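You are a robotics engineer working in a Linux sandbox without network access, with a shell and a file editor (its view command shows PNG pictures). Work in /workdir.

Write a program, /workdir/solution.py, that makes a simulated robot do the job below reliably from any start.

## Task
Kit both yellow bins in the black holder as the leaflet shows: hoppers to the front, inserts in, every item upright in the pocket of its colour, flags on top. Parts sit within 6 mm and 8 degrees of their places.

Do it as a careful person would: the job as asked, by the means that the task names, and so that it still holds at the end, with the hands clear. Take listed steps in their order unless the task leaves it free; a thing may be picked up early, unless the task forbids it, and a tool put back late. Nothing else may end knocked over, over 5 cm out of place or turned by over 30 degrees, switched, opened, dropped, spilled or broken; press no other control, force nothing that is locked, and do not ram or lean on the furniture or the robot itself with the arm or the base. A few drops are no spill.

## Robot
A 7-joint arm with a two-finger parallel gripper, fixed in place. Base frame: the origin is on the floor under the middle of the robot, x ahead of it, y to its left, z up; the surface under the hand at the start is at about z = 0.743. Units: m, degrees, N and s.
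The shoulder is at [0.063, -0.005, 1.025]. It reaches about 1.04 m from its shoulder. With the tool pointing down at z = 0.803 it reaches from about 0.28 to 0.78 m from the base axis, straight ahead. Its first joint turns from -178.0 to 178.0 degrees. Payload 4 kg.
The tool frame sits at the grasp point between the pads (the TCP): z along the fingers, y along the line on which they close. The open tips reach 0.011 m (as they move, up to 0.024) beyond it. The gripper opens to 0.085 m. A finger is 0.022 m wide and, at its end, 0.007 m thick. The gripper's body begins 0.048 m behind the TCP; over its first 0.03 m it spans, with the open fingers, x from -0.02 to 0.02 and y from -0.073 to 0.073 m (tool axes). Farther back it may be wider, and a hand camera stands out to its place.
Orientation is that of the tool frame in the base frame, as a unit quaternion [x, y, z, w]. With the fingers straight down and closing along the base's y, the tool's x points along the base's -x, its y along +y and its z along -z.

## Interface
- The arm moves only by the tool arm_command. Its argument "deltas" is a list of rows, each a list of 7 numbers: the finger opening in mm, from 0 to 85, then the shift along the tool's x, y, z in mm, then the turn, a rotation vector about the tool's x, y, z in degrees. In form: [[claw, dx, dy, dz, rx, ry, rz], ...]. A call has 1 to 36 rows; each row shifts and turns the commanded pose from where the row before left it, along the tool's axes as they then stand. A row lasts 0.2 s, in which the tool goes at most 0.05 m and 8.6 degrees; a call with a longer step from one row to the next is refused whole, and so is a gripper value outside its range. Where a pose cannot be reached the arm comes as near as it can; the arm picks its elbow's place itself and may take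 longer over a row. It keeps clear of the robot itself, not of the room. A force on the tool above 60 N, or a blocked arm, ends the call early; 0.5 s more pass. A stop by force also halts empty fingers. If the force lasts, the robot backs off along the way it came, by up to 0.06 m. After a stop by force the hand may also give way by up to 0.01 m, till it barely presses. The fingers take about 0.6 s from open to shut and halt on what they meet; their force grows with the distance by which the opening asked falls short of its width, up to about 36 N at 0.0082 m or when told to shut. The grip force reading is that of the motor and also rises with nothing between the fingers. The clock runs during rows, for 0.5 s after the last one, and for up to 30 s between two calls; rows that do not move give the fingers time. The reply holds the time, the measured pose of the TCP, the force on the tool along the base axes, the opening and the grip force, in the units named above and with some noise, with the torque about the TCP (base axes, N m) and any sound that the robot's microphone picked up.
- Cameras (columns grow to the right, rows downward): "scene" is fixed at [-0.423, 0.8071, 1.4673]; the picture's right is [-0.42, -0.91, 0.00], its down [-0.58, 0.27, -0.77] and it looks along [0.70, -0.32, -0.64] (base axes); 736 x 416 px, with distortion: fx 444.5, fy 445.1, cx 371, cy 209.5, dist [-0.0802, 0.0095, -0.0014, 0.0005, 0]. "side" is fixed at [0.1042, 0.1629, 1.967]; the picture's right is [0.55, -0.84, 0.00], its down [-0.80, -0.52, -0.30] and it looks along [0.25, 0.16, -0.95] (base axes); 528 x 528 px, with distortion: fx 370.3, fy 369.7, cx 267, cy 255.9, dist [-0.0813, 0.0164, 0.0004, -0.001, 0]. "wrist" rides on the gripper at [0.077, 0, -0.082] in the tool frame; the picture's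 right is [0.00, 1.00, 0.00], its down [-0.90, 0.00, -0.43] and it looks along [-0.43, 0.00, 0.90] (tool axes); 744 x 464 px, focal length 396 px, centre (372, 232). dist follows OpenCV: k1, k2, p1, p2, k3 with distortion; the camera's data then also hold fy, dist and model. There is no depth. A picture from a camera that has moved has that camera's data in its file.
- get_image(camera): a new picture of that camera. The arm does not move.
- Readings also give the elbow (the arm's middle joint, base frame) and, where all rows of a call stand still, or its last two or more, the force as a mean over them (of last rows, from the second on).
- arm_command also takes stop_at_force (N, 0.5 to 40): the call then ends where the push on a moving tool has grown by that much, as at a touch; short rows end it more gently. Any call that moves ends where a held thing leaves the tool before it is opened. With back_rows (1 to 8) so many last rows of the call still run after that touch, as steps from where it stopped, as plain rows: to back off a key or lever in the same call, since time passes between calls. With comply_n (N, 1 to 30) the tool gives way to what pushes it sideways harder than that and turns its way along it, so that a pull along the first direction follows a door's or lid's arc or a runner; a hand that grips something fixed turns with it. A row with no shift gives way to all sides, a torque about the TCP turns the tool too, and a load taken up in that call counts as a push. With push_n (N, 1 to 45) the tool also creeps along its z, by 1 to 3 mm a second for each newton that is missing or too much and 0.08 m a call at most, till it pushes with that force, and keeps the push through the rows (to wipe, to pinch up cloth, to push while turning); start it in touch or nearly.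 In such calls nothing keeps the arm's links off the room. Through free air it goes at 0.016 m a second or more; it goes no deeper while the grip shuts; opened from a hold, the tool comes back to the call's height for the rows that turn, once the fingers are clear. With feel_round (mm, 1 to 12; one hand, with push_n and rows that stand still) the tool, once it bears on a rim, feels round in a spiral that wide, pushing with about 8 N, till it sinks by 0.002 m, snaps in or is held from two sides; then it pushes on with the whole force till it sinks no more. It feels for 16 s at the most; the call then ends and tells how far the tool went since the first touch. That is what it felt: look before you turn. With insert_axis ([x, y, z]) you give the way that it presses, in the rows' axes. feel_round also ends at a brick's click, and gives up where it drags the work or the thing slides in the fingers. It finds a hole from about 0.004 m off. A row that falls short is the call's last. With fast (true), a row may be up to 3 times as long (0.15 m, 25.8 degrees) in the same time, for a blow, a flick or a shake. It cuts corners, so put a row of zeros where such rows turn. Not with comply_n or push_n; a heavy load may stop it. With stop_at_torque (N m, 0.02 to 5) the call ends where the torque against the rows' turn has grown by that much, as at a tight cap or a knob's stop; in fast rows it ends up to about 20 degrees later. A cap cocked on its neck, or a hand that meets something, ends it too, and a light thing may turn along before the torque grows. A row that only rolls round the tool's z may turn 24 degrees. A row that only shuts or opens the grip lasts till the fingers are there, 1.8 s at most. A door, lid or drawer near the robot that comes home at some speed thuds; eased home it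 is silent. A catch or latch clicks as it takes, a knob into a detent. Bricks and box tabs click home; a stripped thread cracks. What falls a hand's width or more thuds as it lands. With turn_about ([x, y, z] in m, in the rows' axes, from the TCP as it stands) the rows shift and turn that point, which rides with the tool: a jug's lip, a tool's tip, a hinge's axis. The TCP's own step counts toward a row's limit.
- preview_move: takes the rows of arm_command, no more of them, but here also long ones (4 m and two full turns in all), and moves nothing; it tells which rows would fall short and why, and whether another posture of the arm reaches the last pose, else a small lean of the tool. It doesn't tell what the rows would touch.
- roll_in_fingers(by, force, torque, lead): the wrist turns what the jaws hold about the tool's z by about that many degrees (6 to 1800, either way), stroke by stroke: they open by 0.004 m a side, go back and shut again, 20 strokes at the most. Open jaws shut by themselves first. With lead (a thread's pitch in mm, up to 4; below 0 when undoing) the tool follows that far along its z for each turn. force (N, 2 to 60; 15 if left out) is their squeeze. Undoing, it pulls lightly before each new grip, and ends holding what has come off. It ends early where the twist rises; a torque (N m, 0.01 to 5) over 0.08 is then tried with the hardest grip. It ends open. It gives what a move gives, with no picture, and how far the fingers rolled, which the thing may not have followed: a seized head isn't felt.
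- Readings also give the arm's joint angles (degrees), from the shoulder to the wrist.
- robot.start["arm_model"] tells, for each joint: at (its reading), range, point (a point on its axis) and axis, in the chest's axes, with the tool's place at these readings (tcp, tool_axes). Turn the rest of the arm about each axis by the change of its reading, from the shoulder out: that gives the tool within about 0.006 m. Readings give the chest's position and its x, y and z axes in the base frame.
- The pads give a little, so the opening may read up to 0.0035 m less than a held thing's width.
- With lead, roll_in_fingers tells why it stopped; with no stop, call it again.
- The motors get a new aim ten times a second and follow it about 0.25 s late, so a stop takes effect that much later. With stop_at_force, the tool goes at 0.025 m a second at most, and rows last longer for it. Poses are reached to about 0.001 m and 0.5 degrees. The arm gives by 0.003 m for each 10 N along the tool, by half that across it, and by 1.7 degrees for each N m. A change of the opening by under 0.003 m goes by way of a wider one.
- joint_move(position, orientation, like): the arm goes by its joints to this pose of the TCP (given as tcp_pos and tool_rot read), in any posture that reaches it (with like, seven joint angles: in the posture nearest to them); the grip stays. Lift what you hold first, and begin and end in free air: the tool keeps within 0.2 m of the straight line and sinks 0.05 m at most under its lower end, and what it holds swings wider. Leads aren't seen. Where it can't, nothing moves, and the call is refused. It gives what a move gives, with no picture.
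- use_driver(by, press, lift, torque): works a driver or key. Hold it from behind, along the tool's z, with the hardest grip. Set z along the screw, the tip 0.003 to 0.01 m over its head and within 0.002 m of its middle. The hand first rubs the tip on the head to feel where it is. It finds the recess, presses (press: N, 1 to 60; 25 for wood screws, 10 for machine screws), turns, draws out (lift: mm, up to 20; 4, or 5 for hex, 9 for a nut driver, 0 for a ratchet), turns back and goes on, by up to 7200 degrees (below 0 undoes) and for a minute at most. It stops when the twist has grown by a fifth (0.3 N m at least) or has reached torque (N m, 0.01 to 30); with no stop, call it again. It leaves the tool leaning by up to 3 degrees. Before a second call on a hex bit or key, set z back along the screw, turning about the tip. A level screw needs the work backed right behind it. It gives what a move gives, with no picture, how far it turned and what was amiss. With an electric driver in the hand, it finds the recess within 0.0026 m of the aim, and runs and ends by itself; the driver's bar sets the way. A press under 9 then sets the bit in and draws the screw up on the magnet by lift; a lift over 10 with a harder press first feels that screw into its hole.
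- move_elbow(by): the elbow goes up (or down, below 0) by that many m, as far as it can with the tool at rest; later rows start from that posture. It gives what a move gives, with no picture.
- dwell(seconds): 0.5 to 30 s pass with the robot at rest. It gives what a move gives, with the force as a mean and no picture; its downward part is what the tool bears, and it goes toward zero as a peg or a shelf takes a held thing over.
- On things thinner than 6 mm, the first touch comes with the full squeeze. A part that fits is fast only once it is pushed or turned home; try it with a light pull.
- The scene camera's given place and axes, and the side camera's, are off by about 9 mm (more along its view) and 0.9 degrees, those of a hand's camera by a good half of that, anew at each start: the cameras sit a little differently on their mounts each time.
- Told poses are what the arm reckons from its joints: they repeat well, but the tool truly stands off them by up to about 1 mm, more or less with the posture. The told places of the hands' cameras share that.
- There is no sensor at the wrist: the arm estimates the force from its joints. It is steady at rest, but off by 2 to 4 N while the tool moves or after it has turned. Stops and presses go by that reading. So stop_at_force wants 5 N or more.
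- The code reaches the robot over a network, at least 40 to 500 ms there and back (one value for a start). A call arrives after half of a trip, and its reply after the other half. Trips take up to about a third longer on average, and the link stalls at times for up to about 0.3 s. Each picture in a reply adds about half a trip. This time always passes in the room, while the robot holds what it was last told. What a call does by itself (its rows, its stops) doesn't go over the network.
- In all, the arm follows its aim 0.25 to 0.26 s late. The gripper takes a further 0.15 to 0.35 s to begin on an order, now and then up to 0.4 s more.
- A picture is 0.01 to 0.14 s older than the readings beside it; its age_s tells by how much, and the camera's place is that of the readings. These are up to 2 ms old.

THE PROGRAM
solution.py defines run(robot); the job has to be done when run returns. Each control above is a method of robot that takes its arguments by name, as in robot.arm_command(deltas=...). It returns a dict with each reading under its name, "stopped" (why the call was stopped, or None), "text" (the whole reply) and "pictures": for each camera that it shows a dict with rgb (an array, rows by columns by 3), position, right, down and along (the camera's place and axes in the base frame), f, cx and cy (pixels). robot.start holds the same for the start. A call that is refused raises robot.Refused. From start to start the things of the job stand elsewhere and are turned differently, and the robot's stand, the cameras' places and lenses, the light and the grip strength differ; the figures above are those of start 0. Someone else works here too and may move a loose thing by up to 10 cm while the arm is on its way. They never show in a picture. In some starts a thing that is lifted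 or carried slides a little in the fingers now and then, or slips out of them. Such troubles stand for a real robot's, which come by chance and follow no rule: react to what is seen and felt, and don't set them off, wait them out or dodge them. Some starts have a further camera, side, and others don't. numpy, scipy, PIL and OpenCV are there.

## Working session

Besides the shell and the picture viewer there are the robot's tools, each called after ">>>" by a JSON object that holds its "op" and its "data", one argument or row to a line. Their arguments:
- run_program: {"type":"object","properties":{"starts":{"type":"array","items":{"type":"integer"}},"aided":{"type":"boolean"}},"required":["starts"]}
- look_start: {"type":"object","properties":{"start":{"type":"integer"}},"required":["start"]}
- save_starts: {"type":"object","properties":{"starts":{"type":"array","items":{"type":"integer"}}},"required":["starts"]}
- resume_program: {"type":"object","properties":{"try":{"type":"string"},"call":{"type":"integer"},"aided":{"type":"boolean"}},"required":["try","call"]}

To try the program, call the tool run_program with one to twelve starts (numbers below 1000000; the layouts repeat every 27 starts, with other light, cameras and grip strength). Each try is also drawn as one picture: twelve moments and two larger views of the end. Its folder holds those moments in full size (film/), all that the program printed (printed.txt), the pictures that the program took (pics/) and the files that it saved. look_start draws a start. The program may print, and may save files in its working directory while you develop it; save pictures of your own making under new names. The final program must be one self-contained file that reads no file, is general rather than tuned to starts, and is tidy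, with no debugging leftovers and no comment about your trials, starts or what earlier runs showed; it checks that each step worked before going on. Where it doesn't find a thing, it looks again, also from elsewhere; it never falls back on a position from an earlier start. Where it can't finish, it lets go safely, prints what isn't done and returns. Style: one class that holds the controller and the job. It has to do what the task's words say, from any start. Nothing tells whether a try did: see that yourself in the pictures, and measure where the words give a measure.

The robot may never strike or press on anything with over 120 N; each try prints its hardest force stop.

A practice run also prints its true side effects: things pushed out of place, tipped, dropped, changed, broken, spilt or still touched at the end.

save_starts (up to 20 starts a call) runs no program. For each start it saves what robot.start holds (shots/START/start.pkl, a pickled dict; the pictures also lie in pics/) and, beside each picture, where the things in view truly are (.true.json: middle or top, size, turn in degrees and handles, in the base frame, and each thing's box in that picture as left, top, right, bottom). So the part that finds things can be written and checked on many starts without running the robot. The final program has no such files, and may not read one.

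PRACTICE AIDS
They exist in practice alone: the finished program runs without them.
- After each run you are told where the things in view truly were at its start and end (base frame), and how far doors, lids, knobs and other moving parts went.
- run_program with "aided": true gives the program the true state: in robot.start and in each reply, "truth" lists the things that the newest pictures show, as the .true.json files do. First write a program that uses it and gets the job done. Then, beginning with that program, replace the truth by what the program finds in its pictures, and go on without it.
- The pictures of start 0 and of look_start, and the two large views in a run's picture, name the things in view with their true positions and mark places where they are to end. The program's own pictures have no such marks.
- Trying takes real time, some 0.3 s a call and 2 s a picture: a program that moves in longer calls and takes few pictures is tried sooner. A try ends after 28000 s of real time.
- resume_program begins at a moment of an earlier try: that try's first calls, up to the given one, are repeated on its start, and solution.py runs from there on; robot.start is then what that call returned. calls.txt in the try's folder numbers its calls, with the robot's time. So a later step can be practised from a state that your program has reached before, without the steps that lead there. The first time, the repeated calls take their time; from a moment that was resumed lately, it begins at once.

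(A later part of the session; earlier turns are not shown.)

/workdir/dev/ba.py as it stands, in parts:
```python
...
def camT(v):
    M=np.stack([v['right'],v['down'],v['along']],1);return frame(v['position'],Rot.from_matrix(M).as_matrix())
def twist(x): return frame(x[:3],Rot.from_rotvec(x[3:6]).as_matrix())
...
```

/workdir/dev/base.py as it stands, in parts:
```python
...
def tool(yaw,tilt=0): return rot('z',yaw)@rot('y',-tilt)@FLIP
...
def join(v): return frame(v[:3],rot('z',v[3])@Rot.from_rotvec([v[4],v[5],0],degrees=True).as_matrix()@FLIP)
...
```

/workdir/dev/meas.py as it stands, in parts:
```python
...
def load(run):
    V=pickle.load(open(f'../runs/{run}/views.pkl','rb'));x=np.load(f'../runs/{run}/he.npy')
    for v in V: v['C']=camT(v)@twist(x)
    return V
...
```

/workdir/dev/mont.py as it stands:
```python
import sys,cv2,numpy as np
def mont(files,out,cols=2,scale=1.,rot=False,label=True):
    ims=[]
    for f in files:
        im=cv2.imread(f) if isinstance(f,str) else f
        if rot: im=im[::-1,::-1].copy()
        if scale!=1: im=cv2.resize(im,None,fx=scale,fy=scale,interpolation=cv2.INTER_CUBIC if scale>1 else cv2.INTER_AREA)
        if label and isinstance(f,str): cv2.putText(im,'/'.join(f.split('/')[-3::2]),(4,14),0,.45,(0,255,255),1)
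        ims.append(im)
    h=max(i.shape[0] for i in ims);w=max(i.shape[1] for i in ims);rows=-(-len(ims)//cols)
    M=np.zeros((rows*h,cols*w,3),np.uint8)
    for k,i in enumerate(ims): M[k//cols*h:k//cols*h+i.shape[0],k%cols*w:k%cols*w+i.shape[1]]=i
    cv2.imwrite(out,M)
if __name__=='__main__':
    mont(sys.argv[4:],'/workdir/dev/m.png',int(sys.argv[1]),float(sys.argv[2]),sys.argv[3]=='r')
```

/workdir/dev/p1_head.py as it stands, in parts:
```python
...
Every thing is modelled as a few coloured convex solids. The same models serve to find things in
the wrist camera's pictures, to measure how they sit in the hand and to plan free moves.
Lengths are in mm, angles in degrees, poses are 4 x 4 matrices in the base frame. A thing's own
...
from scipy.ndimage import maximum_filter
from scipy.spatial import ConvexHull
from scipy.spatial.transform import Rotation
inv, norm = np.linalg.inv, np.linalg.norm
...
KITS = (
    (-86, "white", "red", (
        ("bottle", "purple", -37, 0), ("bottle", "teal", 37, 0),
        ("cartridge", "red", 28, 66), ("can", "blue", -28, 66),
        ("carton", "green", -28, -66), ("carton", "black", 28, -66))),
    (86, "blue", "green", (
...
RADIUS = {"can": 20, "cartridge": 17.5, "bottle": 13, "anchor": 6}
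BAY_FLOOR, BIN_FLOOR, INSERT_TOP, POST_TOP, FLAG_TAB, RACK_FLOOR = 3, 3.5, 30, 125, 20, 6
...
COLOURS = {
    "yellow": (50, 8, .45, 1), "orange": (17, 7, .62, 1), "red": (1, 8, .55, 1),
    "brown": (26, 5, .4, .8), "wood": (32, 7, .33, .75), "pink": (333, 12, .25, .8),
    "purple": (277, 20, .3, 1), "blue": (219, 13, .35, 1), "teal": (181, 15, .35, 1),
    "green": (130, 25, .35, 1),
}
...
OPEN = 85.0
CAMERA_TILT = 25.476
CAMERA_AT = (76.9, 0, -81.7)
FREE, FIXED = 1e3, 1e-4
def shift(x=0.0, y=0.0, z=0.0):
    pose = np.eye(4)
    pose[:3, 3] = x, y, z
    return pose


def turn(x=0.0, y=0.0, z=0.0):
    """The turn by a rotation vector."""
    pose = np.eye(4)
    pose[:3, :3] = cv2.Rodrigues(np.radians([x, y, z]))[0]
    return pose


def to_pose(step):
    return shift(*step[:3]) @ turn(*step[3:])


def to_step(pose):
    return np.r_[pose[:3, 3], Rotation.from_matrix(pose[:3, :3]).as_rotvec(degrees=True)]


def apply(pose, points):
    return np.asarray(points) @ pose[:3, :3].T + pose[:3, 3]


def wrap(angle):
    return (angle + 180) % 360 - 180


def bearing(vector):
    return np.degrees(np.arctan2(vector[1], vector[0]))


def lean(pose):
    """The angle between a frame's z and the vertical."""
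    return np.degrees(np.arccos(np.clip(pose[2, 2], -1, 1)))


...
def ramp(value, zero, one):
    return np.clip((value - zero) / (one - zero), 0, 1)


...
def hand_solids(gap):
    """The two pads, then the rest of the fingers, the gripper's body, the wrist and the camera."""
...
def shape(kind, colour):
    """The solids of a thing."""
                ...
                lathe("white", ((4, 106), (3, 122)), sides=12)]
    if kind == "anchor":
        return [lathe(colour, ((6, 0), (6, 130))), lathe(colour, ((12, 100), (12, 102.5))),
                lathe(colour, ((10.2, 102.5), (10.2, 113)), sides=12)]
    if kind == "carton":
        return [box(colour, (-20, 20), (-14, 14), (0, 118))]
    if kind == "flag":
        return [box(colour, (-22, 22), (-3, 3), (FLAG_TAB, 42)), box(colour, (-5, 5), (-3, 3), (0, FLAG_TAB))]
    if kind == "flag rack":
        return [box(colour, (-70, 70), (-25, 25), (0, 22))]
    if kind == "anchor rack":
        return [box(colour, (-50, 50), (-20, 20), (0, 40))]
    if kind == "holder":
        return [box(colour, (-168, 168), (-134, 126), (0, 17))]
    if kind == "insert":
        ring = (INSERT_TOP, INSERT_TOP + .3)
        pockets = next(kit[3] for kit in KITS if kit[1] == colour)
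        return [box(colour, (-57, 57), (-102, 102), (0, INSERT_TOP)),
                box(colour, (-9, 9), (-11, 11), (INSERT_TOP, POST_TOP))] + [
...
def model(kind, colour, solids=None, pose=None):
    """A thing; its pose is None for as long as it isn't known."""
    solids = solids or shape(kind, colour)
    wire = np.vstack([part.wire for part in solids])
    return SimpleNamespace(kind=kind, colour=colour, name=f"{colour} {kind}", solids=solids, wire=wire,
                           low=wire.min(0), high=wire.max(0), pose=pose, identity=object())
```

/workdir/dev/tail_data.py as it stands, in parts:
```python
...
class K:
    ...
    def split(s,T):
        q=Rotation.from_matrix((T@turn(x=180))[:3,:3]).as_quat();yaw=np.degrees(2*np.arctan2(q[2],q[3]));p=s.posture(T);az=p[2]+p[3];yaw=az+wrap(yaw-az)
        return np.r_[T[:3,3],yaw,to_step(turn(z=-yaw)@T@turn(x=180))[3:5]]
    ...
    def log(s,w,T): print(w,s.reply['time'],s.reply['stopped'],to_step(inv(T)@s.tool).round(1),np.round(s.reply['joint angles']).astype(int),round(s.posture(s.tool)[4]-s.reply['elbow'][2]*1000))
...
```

```bash
cd /workdir/dev
cat > p2_motion.py <<'E'

class Kitter:
    """The controller and the job."""

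    def __init__(self, robot):
        self.robot = robot
        self.read(robot.start)
        self.gap = OPEN
        self.arm = {key: np.array(value, float) for key, value in robot.start["arm_model"].items()}
        self.chest = shift(*np.multiply(robot.start["chest position"], 1000))
        self.shoulder = apply(self.chest, 1000 * np.r_[self.arm["point"][0, :2], self.arm["point"][1, 2]])
        self.mount = shift(*CAMERA_AT) @ turn(y=-CAMERA_TILT) @ turn(z=90)
        self.correction = {camera: np.eye(4) for camera in robot.start["pictures"]}
        self.grey = {}
        self.hands = {}
        self.table = 743.0 - BAY_FLOOR

        self.holder, self.leaflet = model("holder", "black"), model("leaflet", "white")
        self.racks = {kind: model(kind + " rack", "wood") for kind in ("flag", "anchor")}
        self.spare = model("can", "green")
        self.bins, self.inserts, self.items, self.flags = [], [], [], []
        for bay, insert, flag, items in KITS:
            self.bins.append(self.part("bin", "yellow", self.holder, shift(bay, 0, BAY_FLOOR)))
            self.inserts.append(self.part("insert", insert, self.bins[-1], shift(z=BIN_FLOOR)))
            self.flags.append(self.part("flag", flag, self.inserts[-1], shift(z=POST_TOP - FLAG_TAB)))
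            self.items += [self.part(kind, colour, self.inserts[-1], shift(x, y)) for kind, colour, x, y in items]
        self.parts = self.bins + self.inserts + self.items + self.flags
        self.things = [self.holder, self.leaflet, self.spare, *self.racks.values(), *self.parts]
        self.held = self.grip = None

    @staticmethod
    def part(kind, colour, parent, seat):
        """A thing of the kit, which belongs at `seat` in the frame of `parent`."""
        thing = model(kind, colour)
        thing.parent, thing.seat = parent, seat
        return thing

    def known(self, *but):
        return [thing for thing in self.things if thing.pose is not None and not any(thing is b for b in but)]

    def hand(self, pose, gap):
        gap = round(gap * 5) / 5
        if gap not in self.hands:
            self.hands[gap] = model("hand", "black", hand_solids(gap))
        return SimpleNamespace(**{**vars(self.hands[gap]), "pose": pose})

    def read(self, reply):
        self.reply = reply
        self.tool = shift(*np.multiply(reply["tcp_pos"], 1000))
        self.tool[:3, :3] = Rotation.from_quat(reply["tool_rot"]).as_matrix()
        self.opening = 1000 * reply["finger_gap"]
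E
cat > p3_vision.py <<'E'

    # ---------------------------------------------------------------- pictures

    def picture(self, camera="wrist"):
        """A new view: a picture, white-balanced and free of distortion, with its camera and the hand."""
        data = self.robot.get_image(camera=camera)["pictures"][camera]
        lens = np.array([[data["f"], 0, data["cx"]], [0, data.get("fy", data["f"]), data["cy"]], [0, 0, 1]])
        rgb = np.asarray(data["rgb"], np.float32)
        if data.get("dist") is not None:
            rgb = cv2.undistort(rgb, lens, np.asarray(data["dist"], float))
        if camera not in self.grey:
            self.grey[camera] = self.bench_grey(rgb)
        told = shift(*np.multiply(data["position"], 1000))
        told[:3, :3] = Rotation.from_matrix(np.transpose([data["right"], data["down"], data["along"]])).as_matrix()
        hand = self.hand(told @ inv(self.mount) if camera == "wrist" else self.tool, self.opening)
        rgb = cv2.GaussianBlur(rgb / self.grey[camera], (0, 0), .6)
        return SimpleNamespace(camera=camera, told=told, lens=lens, rgb=rgb, hand=hand, maps={})

    @staticmethod
    def bench_grey(rgb):
        """The colour of the bench: the commonest of the nearly neutral tones that aren't dark."""
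        pixels = cv2.blur(rgb, (5, 5))[::4, ::4].reshape(-1, 3)
        bright = pixels.max(1)
        pixels = pixels[(bright > .45 * np.percentile(bright, 85)) & (np.ptp(pixels, axis=1) < .24 * bright)]
        if len(pixels) < 50:
            return np.full(3, 140, np.float32)
        level = np.log(pixels.mean(1))
        steps = np.linspace(level.min(), level.max(), 40)
        counts = np.abs(level[:, None] - steps) < .13
        return np.median(pixels[counts[:, counts.sum(0).argmax()]], axis=0)

    @staticmethod
    def likeness(view, colour):
        """For each pixel, from 0 to 1, how much it looks like this colour."""
        if colour not in view.maps:
            hue, saturation, value = cv2.split(cv2.cvtColor(view.rgb, cv2.COLOR_RGB2HSV))
            if colour == "black":
                like = ramp(value, .72, .5) * ramp(saturation * value, .2, .1)
            elif colour == "white":
                like = ramp(value, .4, .65) * ramp(saturation, .32, .18)
            elif colour == "steel":
                like = .3 + .7 * ramp(saturation, .5, .25)
            else:
                middle, tolerance, low, high = COLOURS[colour]
                like = (ramp(np.abs(wrap(hue - middle)), 1.3 * tolerance, .7 * tolerance) * ramp(value, .08, .2)
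                        * ramp(saturation, low - .12, low + .04) * ramp(saturation, high + .12, high))
            view.maps[colour] = like.astype(np.float32)
        return view.maps[colour]

    def eye(self, view):
        return view.told @ self.correction[view.camera]

    @staticmethod
    def pixels(view, points):
        """Where points, given in the camera's frame, show in the picture."""
        scaled = points @ view.lens.T
        return scaled[:, :2] / np.maximum(scaled[:, 2:], 1)

    @staticmethod
    def cast(starts, rays, things):
        """For each ray the depth, the thing's number (or -1) and the colour of what it meets first."""
        depth, owner, colour = np.full(len(rays), np.inf), np.full(len(rays), -1), np.full(len(rays), "", "U8")
        for number, thing in enumerate(things):
            origin = np.broadcast_to(apply(inv(thing.pose), starts), rays.shape)
            way = rays @ thing.pose[:3, :3]
            unit = way / norm(way, axis=1, keepdims=True)
            for part in thing.solids:
                to_centre = part.centre - origin
                near = np.flatnonzero((to_centre ** 2).sum(1) - (to_centre * unit).sum(1) ** 2 < part.radius ** 2)
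                if not len(near):
                    continue
                slope = way[near] @ part.planes[:, :3].T + 1e-12
                cross = -(origin[near] @ part.planes[:, :3].T + part.planes[:, 3]) / slope
                enter = np.where(slope < 0, cross, -np.inf).max(1)
                hit = (enter > 0) & (enter < np.where(slope > 0, cross, np.inf).min(1)) & (enter < depth[near])
                depth[near[hit]], owner[near[hit]], colour[near[hit]] = enter[hit], number, part.colour
        return depth, owner, colour

    def outline(self, thing, view):
        """Points on those outlines of a thing that should show, their normals in the picture and colours."""
        eye = self.eye(view)
        to_eye = inv(eye) @ thing.pose
        points, normals, colours = [np.zeros((0, 3))], [np.zeros((0, 2))], []
        for part in thing.solids[:2] if thing.kind == "hand" else thing.solids:
            seen = apply(to_eye, part.points)
            if seen[:, 2].min() < 20:
                continue
            corners = self.pixels(view, seen)
            ring = cv2.convexHull(corners.astype(np.float32), returnPoints=False)[:, 0]
            sides = corners[np.roll(ring, -1)] - corners[ring]
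            lengths = norm(sides, axis=1) + 1e-9
            stops = np.arange(1, lengths.sum(), max(3.5, lengths.sum() / 130))
            side = np.searchsorted(lengths.cumsum(), stops)
            rest = ((lengths.cumsum()[side] - stops) / lengths[side])[:, None]
            points.append(rest * part.points[ring[side]] + (1 - rest) * part.points[np.roll(ring, -1)[side]])
            normals.append(sides[side, ::-1] * (1, -1) / lengths[side, None])
            colours += [part.colour] * len(side)
        points, normals, colours = np.vstack(points), np.vstack(normals), np.array(colours, "U8")
        seen = apply(to_eye, points)
        at = self.pixels(view, seen)
        shown = ((at > 5) & (at < np.array(view.rgb.shape[1::-1]) - 6)).all(1)
        points, normals, colours, seen, at = (values[shown] for values in (points, normals, colours, seen, at))
        beside = np.vstack([at + step * normals for step in (-1, 1.2, 4)])
        rays = np.c_[beside, np.ones(len(beside))] @ (eye[:3, :3] @ inv(view.lens)).T
        scene = [thing] + self.known(thing) + ([] if thing.kind == "hand" else [view.hand])
        depth, owner, colour = (values.reshape(3, -1) for values in self.cast(eye[:3, 3], rays, scene))
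        shown = (owner[0] == 0) & (colour[0] == colours)
        shown &= ((colour[1:] != colours) & (depth[1:] > .97 * seen[:, 2])).all(0)
        return points[shown], normals[shown], colours[shown], at[shown]

    def edges(self, thing, view, reach):
        """Seeks the thing's outline in the picture, up to `reach` pixels from where it should be."""
        points, normals, colours, at = self.outline(thing, view)
        match = SimpleNamespace(points=points, normals=normals, view=view, target=np.zeros(0), miss=np.zeros(0),
                                weight=np.zeros(0))
        if not len(points):
            return match
        steps = np.arange(-reach - 3, reach + 3.1, .5)
        grid = (at[:, None] + steps[:, None] * normals[:, None]).astype(np.float32)
        tones = cv2.remap(view.rgb, grid, None, cv2.INTER_CUBIC, borderMode=cv2.BORDER_REPLICATE)
        like = np.zeros(tones.shape[:2], np.float32)
        for colour in set(colours):
            own = colours == colour
            like[own] = cv2.remap(self.likeness(view, colour), grid[own], None, cv2.INTER_LINEAR,
                                  borderMode=cv2.BORDER_REPLICATE)
        slope = norm(tones[:, 6:-4] - tones[:, 4:-6], axis=2)
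        before, contrast, after = slope[:, :-2], slope[:, 1:-1], slope[:, 2:]
        inside, outside = (like[:, :-12] + like[:, 3:-9]) / 2, (like[:, 12:] + like[:, 9:-3]) / 2
        neutral = np.isin(colours, ("white", "steel"))[:, None]
        weight = inside * (1 - np.where(neutral, .3, .8) * outside) * ramp(contrast, .02, .07)
        weight *= (contrast >= before) & (contrast > after)
        score = weight * np.sqrt(contrast) * np.exp(-.7 * (steps[6:-6] / reach) ** 2)
        best = np.arange(len(at)), score.argmax(1)
        peak = (after[best] - before[best]) / np.maximum(2 * contrast[best] - after[best] - before[best], 1e-6)
        match.miss = steps[6:-6][best[1]] + np.clip(peak, -1, 1) / 4
        match.target = (at * normals).sum(1) + match.miss
        match.weight = weight[best]
        return match

    def agreement(self, thing, views, slack=1.5):
        """The share of the thing's outline that the pictures bear out, and the count of its points."""
        matches = [self.edges(thing, view, np.ceil(slack) + 1) for view in views]
        good = np.concatenate([(match.weight > .3) & (np.abs(match.miss) < slack) for match in matches])
        return good.sum() / (len(good) + 5), len(good)

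    def misfit(self, match, pose, correction=np.eye(4)):
        seen = apply(inv(self.eye(match.view) @ correction) @ pose, match.points)
        return (self.pixels(match.view, seen) * match.normals).sum(1) - match.target

    @staticmethod
    def solve(errors, weights, start, spread, scale):
        """Robust least squares on `errors(x)`, with x held near zero by its expected `spread`."""
        x = np.array(start, float)
        base = errors(x)
        slopes = np.transpose([(errors(x + step) - base) / .01 for step in .01 * np.eye(len(x))])
        prior = 1 / np.square(spread)
        for _ in range(6):
            error = base + slopes @ (x - start)
            weighted = slopes.T * weights / (1 + (error / scale) ** 2) ** 2 / scale ** 2
            x -= np.linalg.solve(weighted @ slopes + np.diag(prior), weighted @ error + prior * x)
        return x

    def fit(self, thing, views, spread=(FREE, FREE, FIXED, FIXED, FIXED, FREE), pivot=None, reaches=(10, 6, 3, 2)):
        """Moves a thing's model, in the axes of `pivot`, onto its outlines. Returns the agreement."""
        pivot = shift(*apply(thing.pose, (thing.low + thing.high) / 2)) if pivot is None else pivot
        relative = inv(pivot) @ thing.pose
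        step = np.zeros(6)
        for reach in reaches:
            matches = [self.edges(thing, view, reach) for view in views]
            step = self.solve(
                lambda x: np.concatenate([self.misfit(match, pivot @ to_pose(x) @ relative) for match in matches]),
                np.concatenate([match.weight for match in matches]) / 4, step, np.minimum(spread, 20), .6 * reach)
            thing.pose = pivot @ to_pose(step) @ relative
        return self.agreement(thing, views)[0]

    def calibrate(self, things, views, reaches, pads):
        """Fits the wrist camera's mount, the bench's height and the places of things on it, all together."""
        def moved(thing, x, number):
            dx, dy, yaw = x[7 + 3 * number:10 + 3 * number]
            return thing.pose @ shift(dx, dy, x[6]) @ turn(z=yaw)

        for reach in reaches:
            matches = [(n, self.edges(thing, view, reach)) for n, thing in enumerate(things) for view in views]
            fingers = [self.edges(view.hand, view, 2 * reach) for view in views if pads]

            def errors(x):
                poses, mount = [moved(thing, x, n) for n, thing in enumerate(things)], to_pose(x[:6])
                return np.concatenate([self.misfit(match, poses[n], mount) for n, match in matches]
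                                      + [self.misfit(match, match.view.hand.pose, mount) / 2 for match in fingers])

            weights = np.concatenate([match.weight for _, match in matches] + [match.weight for match in fingers])
            spread = np.r_[5, 5, 5, .5, .5, .5, 3, np.full(3 * len(things), 20)]
            step = self.solve(errors, weights / 4, np.zeros(len(spread)), spread, .6 * reach)
            self.correction["wrist"] = self.correction["wrist"] @ to_pose(step[:6])
            self.table += step[6]
            for number, thing in enumerate(things):
                thing.pose = moved(thing, step, number)

    def calibrate_fixed(self, view):
        """Fits a fixed camera's mount to the things whose places are known."""
        for reach in (12, 8, 5, 3, 2, 2):
            matches = [(thing.pose, self.edges(thing, view, reach)) for thing in self.known(self.leaflet)]
            step = self.solve(
                lambda x: np.concatenate([self.misfit(match, pose, to_pose(x)) for pose, match in matches]),
                np.concatenate([match.weight for _, match in matches]), np.zeros(6), (10, 10, 15, 1, 1, 1), .6 * reach)
            self.correction[view.camera] = self.correction[view.camera] @ to_pose(step)

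    # ---------------------------------------------------------------- finding things

    def probes(self, thing, rest):
        """Points with colours and weights that tell a resting thing from above: on it, and just beside it."""
        wire = apply(rest, thing.wire)
        low, high = wire.min(0) - 13, wire.max(0) + 13
        pitch = max(1.5, (high - low)[:2].max() / 110)
        grid = np.array(list(product(np.arange(low[0], high[0], pitch), np.arange(low[1], high[1], pitch), [high[2]])))
        body = SimpleNamespace(pose=rest, solids=thing.solids)
        depth, owner, colours = self.cast(grid, np.tile([0., 0, -1], (len(grid), 1)), [body])
        on = owner == 0
        top, colours = grid[on] - np.outer(depth[on], (0, 0, 1)), colours[on]
        distance, nearest = cKDTree(top[:, :2]).query(grid[:, :2])
        random = np.random.default_rng(0)
        beside = random.choice(np.flatnonzero((distance > 5) & (distance < 12)), 30)
        probes = [(np.r_[grid[i, :2], top[nearest[i], 2]], colours[nearest[i]], -.7 / 30)
                  for i in beside if colours[nearest[i]] != "white"]
        painted = np.ones(len(top), bool)
        for ring in thing.solids[2:] if thing.kind == "insert" else ():
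            walls = ring.planes[np.abs(ring.planes[:, 2]) < .5]
            painted &= (apply(inv(rest), top) @ walls[:, :3].T + walls[:, 3]).max(1) > -4
        present = sorted(set(colours))
        for colour in present:
            chosen = random.choice(np.flatnonzero(painted & (colours == colour)), 10 + 40 // len(present))
            probes += [(top[i], colour, 1 / len(chosen) / len(present)) for i in chosen]
        return probes

    def plan_view(self, views, colour, plane, size):
        """The mean likeness to a colour over a grid, whose cell (u, v) lies at `plane` @ (u, v, 0, 1)."""
        total, count = np.zeros(size[::-1], np.float32), np.zeros(size[::-1], np.float32)
        for view in views:
            to_eye = inv(self.eye(view))
            if "free" not in view.maps:
                free = np.ones(view.rgb.shape[:2], np.float32)
                for part in view.hand.solids[:8]:
                    corners = self.pixels(view, apply(to_eye @ view.hand.pose, part.points))
                    cv2.fillConvexPoly(free, cv2.convexHull(corners.astype(np.int32)), 0)
                view.maps["free"] = cv2.erode(free, np.ones((9, 9)))
            warp = view.lens @ (to_eye @ plane)[:3, [0, 1, 3]]
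            free, like = (cv2.warpPerspective(image, warp, size, flags=cv2.INTER_LINEAR | cv2.WARP_INVERSE_MAP)
                          for image in (view.maps["free"], self.likeness(view, colour)))
            total += free * like
            count += free
        return total / np.maximum(count, min(len(views), 1.5))

    def candidates(self, thing, views, centre, extent, rest, count):
        """The likeliest poses of a thing that rests like `rest`, within `extent` of the frame `centre`."""
        cell = 3
        probes = self.probes(thing, rest)
        radius = max(norm(point[:2]) for point, _, _ in probes)
        border = int(radius / cell) + 2
        width, height = (int(2 * half / cell) for half in extent)
        corner = centre @ shift(-extent[0], -extent[1])
        maps = {}
        for point, colour, _ in probes:
            level = round(point[2] / 5)
            if (colour, level) not in maps:
                plane = corner @ shift(-border * cell, -border * cell, 5 * level) @ np.diag([cell, cell, 1, 1])
                maps[colour, level] = self.plan_view(views, colour, plane, (width + 2 * border, height + 2 * border))
        upright = lean(rest) < 1
        period = 180 if upright and thing.kind in ("carton", "flag", "flag rack", "anchor rack", "holder") else 360
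        yaws = [0] if upright and thing.kind in RADIUS else np.arange(0, period, np.clip(400 // radius, 3, 10))
        best, best_yaw = np.full((height, width), -1, np.float32), np.zeros((height, width))
        for yaw in yaws:
            score = np.zeros_like(best)
            cells = (apply(turn(z=yaw), [point for point, _, _ in probes])[:, :2] / cell).round().astype(int) + border
            for (u, v), (point, colour, weight) in zip(cells, probes):
                cv2.scaleAdd(maps[colour, round(point[2] / 5)][v:v + height, u:u + width], weight, score, score)
            best_yaw[score > best] = yaw
            np.maximum(best, score, out=best)
        peaks = np.argwhere((best == maximum_filter(best, 9)) & (best > max(.1, .55 * best.max())))
        peaks = sorted(peaks, key=lambda peak: -best[tuple(peak)])[:count]
        return [corner @ shift(u * cell, v * cell) @ turn(z=best_yaw[v, u]) @ rest for v, u in peaks]

    def find(self, thing, views, centre, extent, rests=(np.eye(4),), least=.45):
        """Searches the views for a thing and sets its pose, or None. Returns the agreement."""
        best, best_pose = 0, None
        for rest in rests:
            poses = self.candidates(thing, views, centre, extent, rest, 5)
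            if thing.kind == "bin":
                poses = [pose @ shift(y=-19 * half) @ turn(z=180 * half) for pose in poses[:2] for half in (0, 1)]
            for number, pose in enumerate(poses):
                if best > .8 and (thing.kind != "bin" or number > 1):
                    break
                thing.pose = pose
                score = self.fit(thing, views)
                if score > best:
                    best, best_pose = score, thing.pose
        thing.pose = best_pose if best > least else None
        return best
E
sed -i 's/from scipy.spatial import ConvexHull/from scipy.spatial import ConvexHull, cKDTree/; s/, identity=object()//' p1_head.py
cat > devlib.py <<'E'
ORDER=lambda k:[k.inserts[0],k.bins[0],k.items[3],k.items[2],k.items[0],k.items[1],k.items[4],k.items[5],k.flags[0],k.inserts[1],k.bins[1],k.items[10],k.items[11],k.items[6],k.items[7],k.items[8]]
def true_err(k,thing,truth):
    if not truth or thing.pose is None: return None
    names={'bin':'kit bin','insert':'pocket insert','anchor':'floor anchor','red flag':'kit flag','blue can':'chain spray can','red cartridge':'grease cartridge','purple bottle':'threadlocker bottle','teal bottle':'oil bottle','green carton':'sensor carton','black carton':'fuse carton','brown carton':'safety pin carton','pink carton':'shim carton','white cartridge':'resin cartridge'}
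    n=names.get(thing.kind) or names.get(thing.name);c=apply(thing.pose,(thing.low+thing.high)/2)
    ts=[t for t in truth if t['name']==n]
    if not ts: return None
    t=min(ts,key=lambda t:norm(np.array(t['centre'])*1000-c))
    dy=bearing(thing.pose[:2,0])-t['yaw']+(180 if thing.kind=='bin' else 0);dy=0 if thing.kind in RADIUS else wrap(dy) if thing.kind in('bin','insert') else wrap(2*dy)/2
    return np.r_[c-np.array(t['centre'])*1000,dy,lean(thing.pose),t['tilt']].round(1).tolist()
def draw(k,view,things,s=1):
    im=np.clip(view.rgb*140,0,255).astype(np.uint8)[:,:,::-1];im=cv2.resize(im,None,fx=s,fy=s,interpolation=cv2.INTER_CUBIC)
    for t in things:
        if t.pose is None: continue
        m=k.edges(t,view,3)
        for p,w,d in zip(k.pixels(view,apply(inv(k.eye(view))@t.pose,m.points)),m.weight,m.miss):
            cv2.circle(im,tuple(((p+.5)*s*16-8).astype(int).tolist()),12,(0,255,0) if w>.3 and abs(d)<1.5 else (255,0,255),-1,cv2.LINE_AA,4)
    return im
E
cat > offline.py <<'E'
import sys,pickle,time
exec(''.join(open(f).read() for f in('p1_head.py','p2_motion.py','p3_vision.py','devlib.py')))
from mont import mont
class Fake:
    def __init__(s,n): s.start=pickle.load(open(f'../shots/{n}/start.pkl','rb'))
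    def get_image(s,camera): return {'pictures':{camera:s.next}}
for n in map(int,sys.argv[1:]):
    D=pickle.load(open(f'../runs/006_start{n}/views.pkl','rb'));r=Fake(n);k=Kitter(r);V=[];tr=D[0]['truth']
    for d in D: r.next=d['pic'];V.append(k.picture())
    t0=time.time()
    sc=k.find(k.holder,V[:1],shift(*V[0].told[:2,3],k.table),(500,500))
    if k.holder.pose is None: print('no holder',sc);sc=k.find(k.holder,V[2:3],shift(*V[2].told[:2,3],k.table),(500,500))
    if k.holder.pose[:2,1]@k.holder.pose[:2,3]<0: k.holder.pose=k.holder.pose@shift(y=-8)@turn(z=180)
    k.calibrate([k.holder],V,(24,16,10,5),False);print(n,'grey',k.grey,round(sc,2),to_step(k.correction['wrist']).round(2),k.table)
    for v in V: v.maps.pop('free',0)
    C=k.holder.pose@shift(y=120);res=[]
    for t in k.inserts: res.append((t,k.find(t,V,C,(750,330))))
    k.calibrate(k.known(),V,(5,3,2),False);print(to_step(k.correction['wrist']).round(2),k.table)
    k.calibrate(k.known(),V,(5,3,2,2),True);print(to_step(k.correction['wrist']).round(2),k.table,time.time()-t0)
    for t,x in zip(k.bins,(-450,450)): res.append((t,k.find(t,V,C@shift(x),(330,330))))
    res.append((k.leaflet,k.find(k.leaflet,V,C@shift(y=200),(400,200))))
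    for t in [*k.racks.values(),k.spare]+[t for t in k.items if t.kind!='anchor']: res.append((t,k.find(t,V,C,(750,330))))
    for t,x in zip(k.items[6:8]+k.flags,(-30,30,40,-40)):
        rk=k.racks[t.kind]
        if t.kind=='flag': res.append((t,k.find(t,V,rk.pose,(80,40),[shift(z=6)])))
        else: t.pose=rk.pose@shift(x,0,6);res.append((t,k.fit(t,V,reaches=(3,2))))
    print('; '.join(f"{t.name} {s:.2f} {(true_err(k,t,tr) or [])[:4]}" for t,s in res),time.time()-t0)
    r.next=r.start['pictures']['scene'];v=k.picture('scene');k.calibrate_fixed(v);print(to_step(k.correction['scene']).round(1))
    mont([draw(k,v,k.known()+[v.hand]) for v in [V[1],V[2],V[4],V[5],V[8],v]],'m.png',2)
E
python3 offline.py 10 11 18 6 8
```

```text
no holder 0.08235294117647059
10 grey {'wrist': array([101.32, 105.44, 107.88], dtype=float32)} 0.72 [-4.49 -2.57  0.41 -0.1  -0.1  -0.2 ] 739.9798423309231
[-4.42 -1.47 -2.1  -0.   -0.13 -0.19] 740.9211137057354
[-5.37 -2.94 -1.49 -0.16 -0.06 -0.19] 740.31483055185 4.180591583251953
white insert 0.07 []; blue insert 0.59 [0.1, 1.1, 0.8, -0.2]; yellow bin 0.53 [14.3, -0.9, 0.5, 179.9]; yellow bin 0.84 [1.3, 1.7, 0.5, 0.2]; white leaflet 0.78 []; wood flag rack 0.96 []; wood anchor rack 0.71 []; green can 0.77 []; purple bottle 0.81 [0.2, 1.0, -0.0, 0.0]; teal bottle 0.82 [-0.5, 1.0, -0.0, 0.0]; red cartridge 0.77 [0.1, 0.9, 0.5, 0.0]; blue can 0.82 [-0.9, 1.0, -0.0, 0.0]; green carton 0.88 [-0.1, 1.4, -0.0, -0.6]; black carton 0.71 [0.0, 1.1, -0.0, -1.0]; white cartridge 0.27 []; orange can 0.72 []; brown carton 0.88 [0.2, 1.7, -0.0, 0.2]; pink carton 0.62 [0.4, 0.8, -0.0, 0.3]; steel anchor 0.69 [0.5, 0.5, -0.0, 0.0]; steel anchor 0.78 [-0.2, 1.2, -0.0, 0.0]; red flag 0.72 [-0.7, 1.9, -0.0, 0.8]; green flag 0.59 [] 12.886658668518066
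[-9.7 -7.6 -0.3 -0.4 -0.3  0.1]
11 grey {'wrist': array([183.24   , 180.72   , 181.98001], dtype=float32)} 0.86 [ 1.67  0.54  0.69 -0.1  -0.17 -0.17] 740.8139888764686
[ 1.71 -0.29  1.   -0.18 -0.22 -0.18] 740.9960366152245
[ 2.34 -1.26 -0.77 -0.28 -0.25 -0.16] 742.731862861328 4.412498474121094
white insert 0.10 []; blue insert 0.08 []; yellow bin 0.58 [2.1, 0.6, 1.3, -0.5]; yellow bin 0.44 []; white leaflet 0.85 []; wood flag rack 0.85 []; wood anchor rack 0.77 []; green can 0.65 []; purple bottle 0.80 [0.2, -0.3, 0.8, 0.0]; teal bottle 0.62 [0.2, -1.3, 0.8, 0.0]; red cartridge 0.05 []; blue can 0.81 [-0.0, -1.5, 0.8, 0.0]; green carton 0.82 [0.1, -0.6, 0.8, 0.5]; black carton 0.79 [-0.8, -1.4, 0.8, -1.2]; white cartridge 0.16 []; orange can 0.63 []; brown carton 0.04 []; pink carton 0.91 [-0.3, -1.7, 0.8, -0.3]; steel anchor 0.07 [-134.2, 537.3, 0.8, 0.0]; steel anchor 0.19 [-184.0, 574.5, 0.8, 0.0]; red flag 0.72 [-1.6, -1.6, 0.8, -0.8]; green flag 0.65 [] 12.238214015960693
[  1.6 -11.3  -0.9  -0.7   0.1   0.4]
no holder 0.15789473684210525
18 grey {'wrist': array([ 97.76, 100.04,  98.04], dtype=float32)} 0.52 [ 3.15  1.44  4.5   0.01  0.21 -0.17] 740.858507025139
[ 5.4   3.37  3.36  0.23 -0.01 -0.18] 740.4656737510782
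[ 5.19  2.3   3.19  0.12  0.01 -0.17] 740.5311392403324 5.030857086181641
white insert 0.06 []; blue insert 0.59 [0.7, -0.8, 1.0, 0.3]; yellow bin 0.88 [-0.3, -0.2, 1.4, 0.2]; yellow bin 0.76 [1.7, -0.9, 1.4, -0.6]; white leaflet 0.82 []; wood flag rack 0.79 []; wood anchor rack 0.67 []; green can 0.64 []; purple bottle 0.84 [0.3, -1.0, 0.9, 0.0]; teal bottle 0.81 [-0.7, -0.2, 0.9, 0.0]; red cartridge 0.75 [1.1, -0.9, 1.4, 0.0]; blue can 0.81 [-0.0, -0.7, 0.9, 0.0]; green carton 0.81 [0.2, -0.7, 0.9, -1.0]; black carton 0.36 []; white cartridge 0.13 []; orange can 0.68 []; brown carton 0.92 [0.0, -0.8, 0.9, -0.2]; pink carton 0.83 [0.2, 0.2, 0.9, -0.2]; steel anchor 0.78 [0.4, -0.6, 0.9, 0.0]; steel anchor 0.38 [-0.0, -0.6, 0.9, 0.0]; red flag 0.71 [-0.3, -0.3, 0.9, 0.7]; green flag 0.53 [] 13.449446678161621
[  0.4  -8.3 -12.2  -0.7   0.7   0.4]
6 grey {'wrist': array([127.16, 124.68, 124.56], dtype=float32)} 0.71 [-3.96 -1.53  2.83  0.43  0.09 -0.17] 741.0272437331624
[-3.52  4.53  1.14  1.05  0.09 -0.18] 740.5346579522582
[-4.53  0.48  0.84  0.63  0.17 -0.16] 740.9033224490333 4.2614521980285645
white insert 0.13 []; blue insert 0.53 [-2.3, -0.4, 1.4, 0.0]; yellow bin 0.84 [-1.6, -0.7, 1.5, 0.0]; yellow bin 0.78 [-1.6, 0.5, 1.5, -0.1]; white leaflet 0.86 []; wood flag rack 0.88 []; wood anchor rack 0.82 []; green can 0.77 []; purple bottle 0.66 [-1.4, -0.2, 1.0, 0.0]; teal bottle 0.71 [-1.3, -0.8, 1.0, 0.0]; red cartridge 0.01 []; blue can 0.77 [-1.4, -0.4, 1.0, 0.0]; green carton 0.77 [-1.1, -0.4, 1.0, 0.5]; black carton 0.81 [-1.2, -0.4, 1.0, 0.9]; white cartridge 0.92 [-1.7, -0.7, 1.5, 0.0]; orange can 0.70 []; brown carton 0.88 [-2.5, 0.8, 1.0, -0.4]; pink carton 0.87 [-0.9, -1.0, 1.0, 0.2]; steel anchor 0.68 [-1.7, 0.7, 1.0, 0.0]; steel anchor 0.79 [-1.3, -0.2, 1.0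, 0.0]; red flag 0.68 [-2.0, -0.9, 1.0, -1.6]; green flag 0.55 [] 13.51178503036499
[ 2.2  8.2 -5.1 -0.3  0.1  0.2]
8 grey {'wrist': array([147.84, 145.8 , 144.44], dtype=float32)} 0.51 [-0.02 -0.24  3.94  0.06  0.41 -0.26] 741.2544770604583
[-1.89  2.14  0.25  0.3   0.58 -0.27] 743.0998673004832
[-1.85 -0.73  1.79 -0.03  0.55 -0.28] 741.128549374897 5.108558654785156
white insert 0.09 []; blue insert 0.51 [0.1, -0.9, 1.6, -0.3]; yellow bin 0.79 [2.3, -0.4, 1.8, -0.4]; yellow bin 0.79 [-0.8, -0.5, 1.8, 0.4]; white leaflet 0.83 []; wood flag rack 0.91 []; wood anchor rack 0.82 []; green can 0.74 []; purple bottle 0.77 [-0.2, -0.7, 1.3, 0.0]; teal bottle 0.73 [0.1, -0.1, 1.3, 0.0]; red cartridge 0.02 []; blue can 0.85 [-0.5, -0.1, 1.3, 0.0]; green carton 0.91 [0.3, -0.7, 1.3, -0.2]; black carton 0.83 [0.1, -0.2, 1.3, -1.4]; white cartridge 0.37 []; orange can 0.16 []; brown carton 0.11 []; pink carton 0.80 [0.1, -0.9, 1.3, 0.8]; steel anchor 0.72 [0.1, -0.2, 1.3, 0.0]; steel anchor 0.71 [0.3, -0.7, 1.3, 0.0]; red flag 0.68 [0.3, -1.5, 1.3, 0.4]; green flag 0.66 [] 15.078740358352661
[-0.7  2.6  7.6 -0.6 -0.1  0.1]
```

View /workdir/dev/m.png

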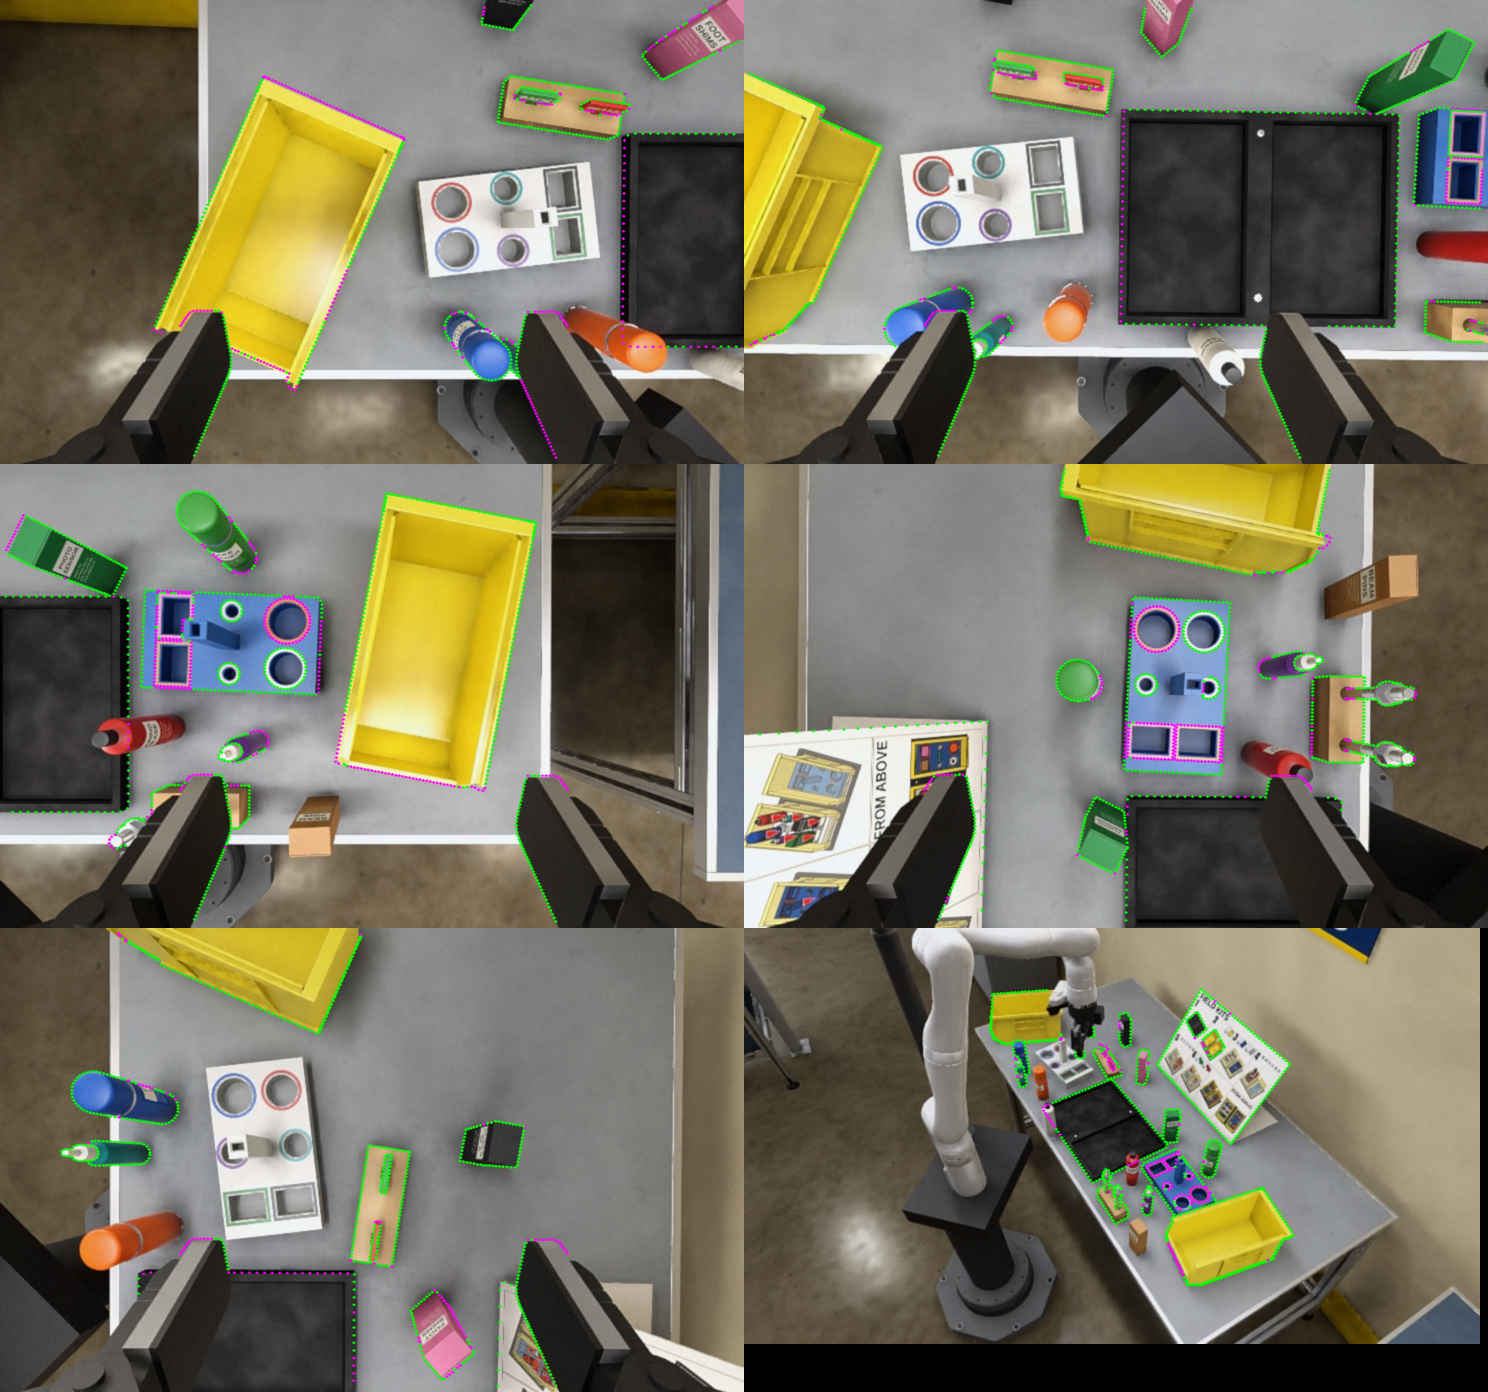

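```bash
cd /workdir/dev; cat > common.py <<'E'
import sys,pickle,time,os
exec(''.join(open(f).read() for f in('p1_head.py','p2_motion.py','p3_vision.py','p4_job.py','devlib.py') if os.path.exists(f)))
from mont import mont
np.set_printoptions(suppress=True,linewidth=200)
class Fake:
    def __init__(s,n): s.start=pickle.load(open(f'../shots/{n}/start.pkl','rb'))
    def get_image(s,camera): return {'pictures':{camera:s.next}}
def set_truth(k,tr):
    for t,d in zip(ORDER(k),tr):
        t.pose=shift(d['centre'][0]*1000,d['centre'][1]*1000,d['foot_top_z'][0]*1000)@turn(z=d['yaw'])
        if t.kind=='bin': t.pose=t.pose@turn(z=180)@shift(y=9.5)
    k.flags[1].pose=k.flags[0].pose@shift(-80);k.racks['flag'].pose=k.flags[0].pose@shift(-40,0,-6);k.racks['anchor'].pose=k.items[6].pose@turn(z=1)@shift(30,0,-6)
def load(n):
    r=Fake(n);k=Kitter(r);V=[]
    if n==9:
        D=pickle.load(open('../runs/005_start9/views.pkl','rb'));x=np.load('../runs/005_start9/he.npy');k.correction['wrist']=to_pose(np.r_[x[:3]*1000,np.degrees(x[3:6])])
        for d in D: d['pic']=d
    else: D=pickle.load(open(f'../runs/006_start{n}/views.pkl','rb'))
    k.grey['wrist']=k.bench_grey(np.vstack([d['pic']['rgb'] for d in D[:9]]).astype(np.float32))
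    for d in D: r.next=d['pic'];V.append(k.picture())
    return r,k,V,D[0]['truth']
E
cat > cstat.py <<'E'
exec(open('common.py').read())
HE={10:[-5.37,-2.94,-1.49,-0.16,-0.06,-0.19],11:[2.34,-1.26,-0.77,-0.28,-0.25,-0.16],18:[5.19,2.3,3.19,0.12,0.01,-0.17],6:[-4.53,0.48,0.84,0.63,0.17,-0.16],8:[-1.85,-0.73,1.79,-0.03,0.55,-0.28]}
S={}
for n in (10,11,18,6,8,9):
    r,k,V,tr=load(n);set_truth(k,tr);print(n,k.grey['wrist'].round(),[int(k.bench_grey(v.rgb*k.grey['wrist'])[1]) for v in V[:12]])
    if n in HE:k.correction['wrist']=to_pose(HE[n])
    T=k.known()
    for v in V[:14]:
        uv=np.array(list(product(range(0,744,3),range(0,464,3))));e=k.eye(v)
        res=[k.cast(e[:3,3],np.c_[uv+o,np.ones(len(uv))]@(e[:3,:3]@inv(v.lens)).T,T+[v.hand]) for o in((0,0),(1.5,1.5),(-1.5,-1.5))]
        d,o,c=res[0];ok=(res[1][2]==c)&(res[2][2]==c)
        hsv=cv2.cvtColor(v.rgb,cv2.COLOR_RGB2HSV)[uv[:,1],uv[:,0]]
        P=e[:3,3]+np.c_[uv,np.ones(len(uv))]@(e[:3,:3]@inv(v.lens)).T*np.minimum(d,1e4)[:,None]
        for i,t in enumerate(T):
            m=ok&(o==i)
            if t.kind=='insert':
                for ring in t.solids[2:]:
                    w=ring.planes[np.abs(ring.planes[:,2])<.5];m&=(apply(inv(t.pose),P)@w[:,:3].T+w[:,3]).max(1)>-3
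            for cc in set(c[m]): S.setdefault((cc,t.name),[]).append(hsv[m&(c==cc)])
for key in sorted(S):
    a=np.vstack(S[key]);mid=COLOURS.get(key[0],(180,))[0];a[:,0]=mid+wrap(a[:,0]-mid);p=np.percentile(a,[5,20,50,80,95],axis=0)
    print(*key,'H',p[:,0].round().astype(int),'S',p[:,1].round(2),'V',p[:,2].round(2))
E
python3 cstat.py
```

```text
10 [107. 112. 114.] [105, 121, 112, 113, 117, 105, 114, 107, 91]
11 [171. 169. 168.] [180, 167, 163, 177, 195, 141, 127, 128, 166]
18 [104. 106. 104.] [97, 114, 113, 117, 117, 106, 88, 162, 95]
6 [121. 118. 117.] [124, 106, 129, 128, 126, 107, 122, 110, 114]
8 [152. 149. 148.] [145, 152, 160, 159, 164, 147, 154, 151, 135]
9 [133. 128. 118.] [120, 130, 137, 136, 119, 127, 146, 121, 121, 114, 126, 118]
black black carton H [ 12  30  48 262 345] S [0.02 0.04 0.09 0.16 0.23] V [0.08 0.13 0.2  0.53 1.06]
black red cartridge H [  2  16 245 349 358] S [0.01 0.02 0.07 0.4  0.69] V [0.14 0.2  0.49 0.69 0.82]
black white cartridge H [ 15  34  92 257 332] S [0.01 0.02 0.03 0.1  0.19] V [0.16 0.23 0.49 0.69 0.85]
black white insert H [ 13  24  33  45 297] S [0.01 0.02 0.04 0.07 0.12] V [0.49 0.62 0.78 1.04 1.31]
blue blue can H [219 221 222 225 230] S [0.16 0.53 0.69 0.78 0.88] V [0.39 0.55 0.81 1.4  1.61]
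blue blue insert H [215 217 219 220 222] S [0.37 0.43 0.52 0.62 0.77] V [0.49 1.03 1.31 1.44 1.55]
blue white insert H [223 225 226 228 230] S [0.15 0.25 0.35 0.45 0.51] V [1.07 1.16 1.29 1.43 1.52]
brown blue insert H [-35  12  22  28  30] S [0.11 0.17 0.26 0.33 0.42] V [1.13 1.31 1.44 1.59 1.65]
brown brown carton H [26 28 30 31 34] S [0.25 0.46 0.56 0.67 0.74] V [0.42 0.61 0.91 1.46 1.61]
green green carton H [ 97 130 133 135 141] S [0.06 0.45 0.57 0.69 0.73] V [0.29 0.47 0.7  1.09 1.17]
green green flag H [ 68  88 112 129 132] S [0.2  0.4  0.54 0.61 0.67] V [0.64 0.82 1.04 1.2  1.31]
green white insert H [110 118 124 128 133] S [0.08 0.14 0.21 0.29 0.4 ] V [0.79 0.96 1.11 1.29 1.53]
orange blue insert H [-26  -1   8  16  17] S [0.24 0.36 0.49 0.64 0.73] V [1.2  1.4  1.59 1.74 1.82]
pink blue insert H [290 312 327 334 337] S [0.19 0.24 0.31 0.37 0.4 ] V [1.19 1.41 1.59 1.76 1.84]
pink pink carton H [333 336 340 344 370] S [0.16 0.38 0.47 0.54 0.58] V [0.65 0.85 1.07 1.53 1.83]
purple purple bottle H [268 272 276 286 305] S [0.14 0.33 0.54 0.64 0.67] V [0.27 0.4  0.56 0.77 1.04]
purple white insert H [270 273 275 278 281] S [0.1  0.17 0.23 0.31 0.39] V [0.79 0.99 1.12 1.31 1.42]
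red red cartridge H [-2  1  2  4 27] S [0.13 0.58 0.75 0.85 0.89] V [0.42 0.66 0.93 1.22 1.51]
red red flag H [ 2  3  6 10 15] S [0.47 0.61 0.73 0.8  0.88] V [0.88 1.08 1.3  1.49 1.64]
red white insert H [2 3 4 5 7] S [0.22 0.33 0.45 0.59 0.64] V [1.13 1.2  1.31 1.42 1.53]
steel steel anchor H [ 20  31  42 220 285] S [0.01 0.02 0.06 0.27 0.55] V [0.54 0.71 0.94 1.42 1.83]
teal teal bottle H [ 26 173 177 181 184] S [0.18 0.44 0.69 0.79 0.86] V [0.26 0.38 0.51 0.75 1.13]
teal white insert H [171 175 178 179 181] S [0.12 0.2  0.3  0.41 0.48] V [0.73 0.87 1.06 1.24 1.4 ]
white blue insert H [ 32 208 225 240 321] S [0.01 0.02 0.04 0.09 0.21] V [1.29 1.45 1.59 1.73 1.83]
white purple bottle H [ 23  33  38  50 200] S [0.01 0.03 0.07 0.13 0.21] V [0.82 1.   1.35 1.62 1.87]
white teal bottle H [ 27  32  38  47 138] S [0.02 0.04 0.08 0.14 0.17] V [0.84 0.94 1.17 1.61 1.81]
white white cartridge H [29 34 39 46 71] S [0.02 0.05 0.1  0.15 0.18] V [0.52 0.77 1.   1.37 1.72]
white white insert H [ 23  32  44 110 230] S [0.   0.01 0.02 0.06 0.13] V [0.62 1.13 1.53 1.69 1.85]
wood wood anchor rack H [29 31 33 35 36] S [0.35 0.41 0.47 0.56 0.62] V [0.37 0.57 1.16 1.4  1.59]
wood wood flag rack H [31 33 34 36 38] S [0.37 0.42 0.47 0.51 0.58] V [0.65 1.02 1.3  1.44 1.57]
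yellow yellow bin H [47 48 50 51 54] S [0.53 0.75 0.86 0.93 0.96] V [1.02 1.21 1.41 1.6  1.81]
```

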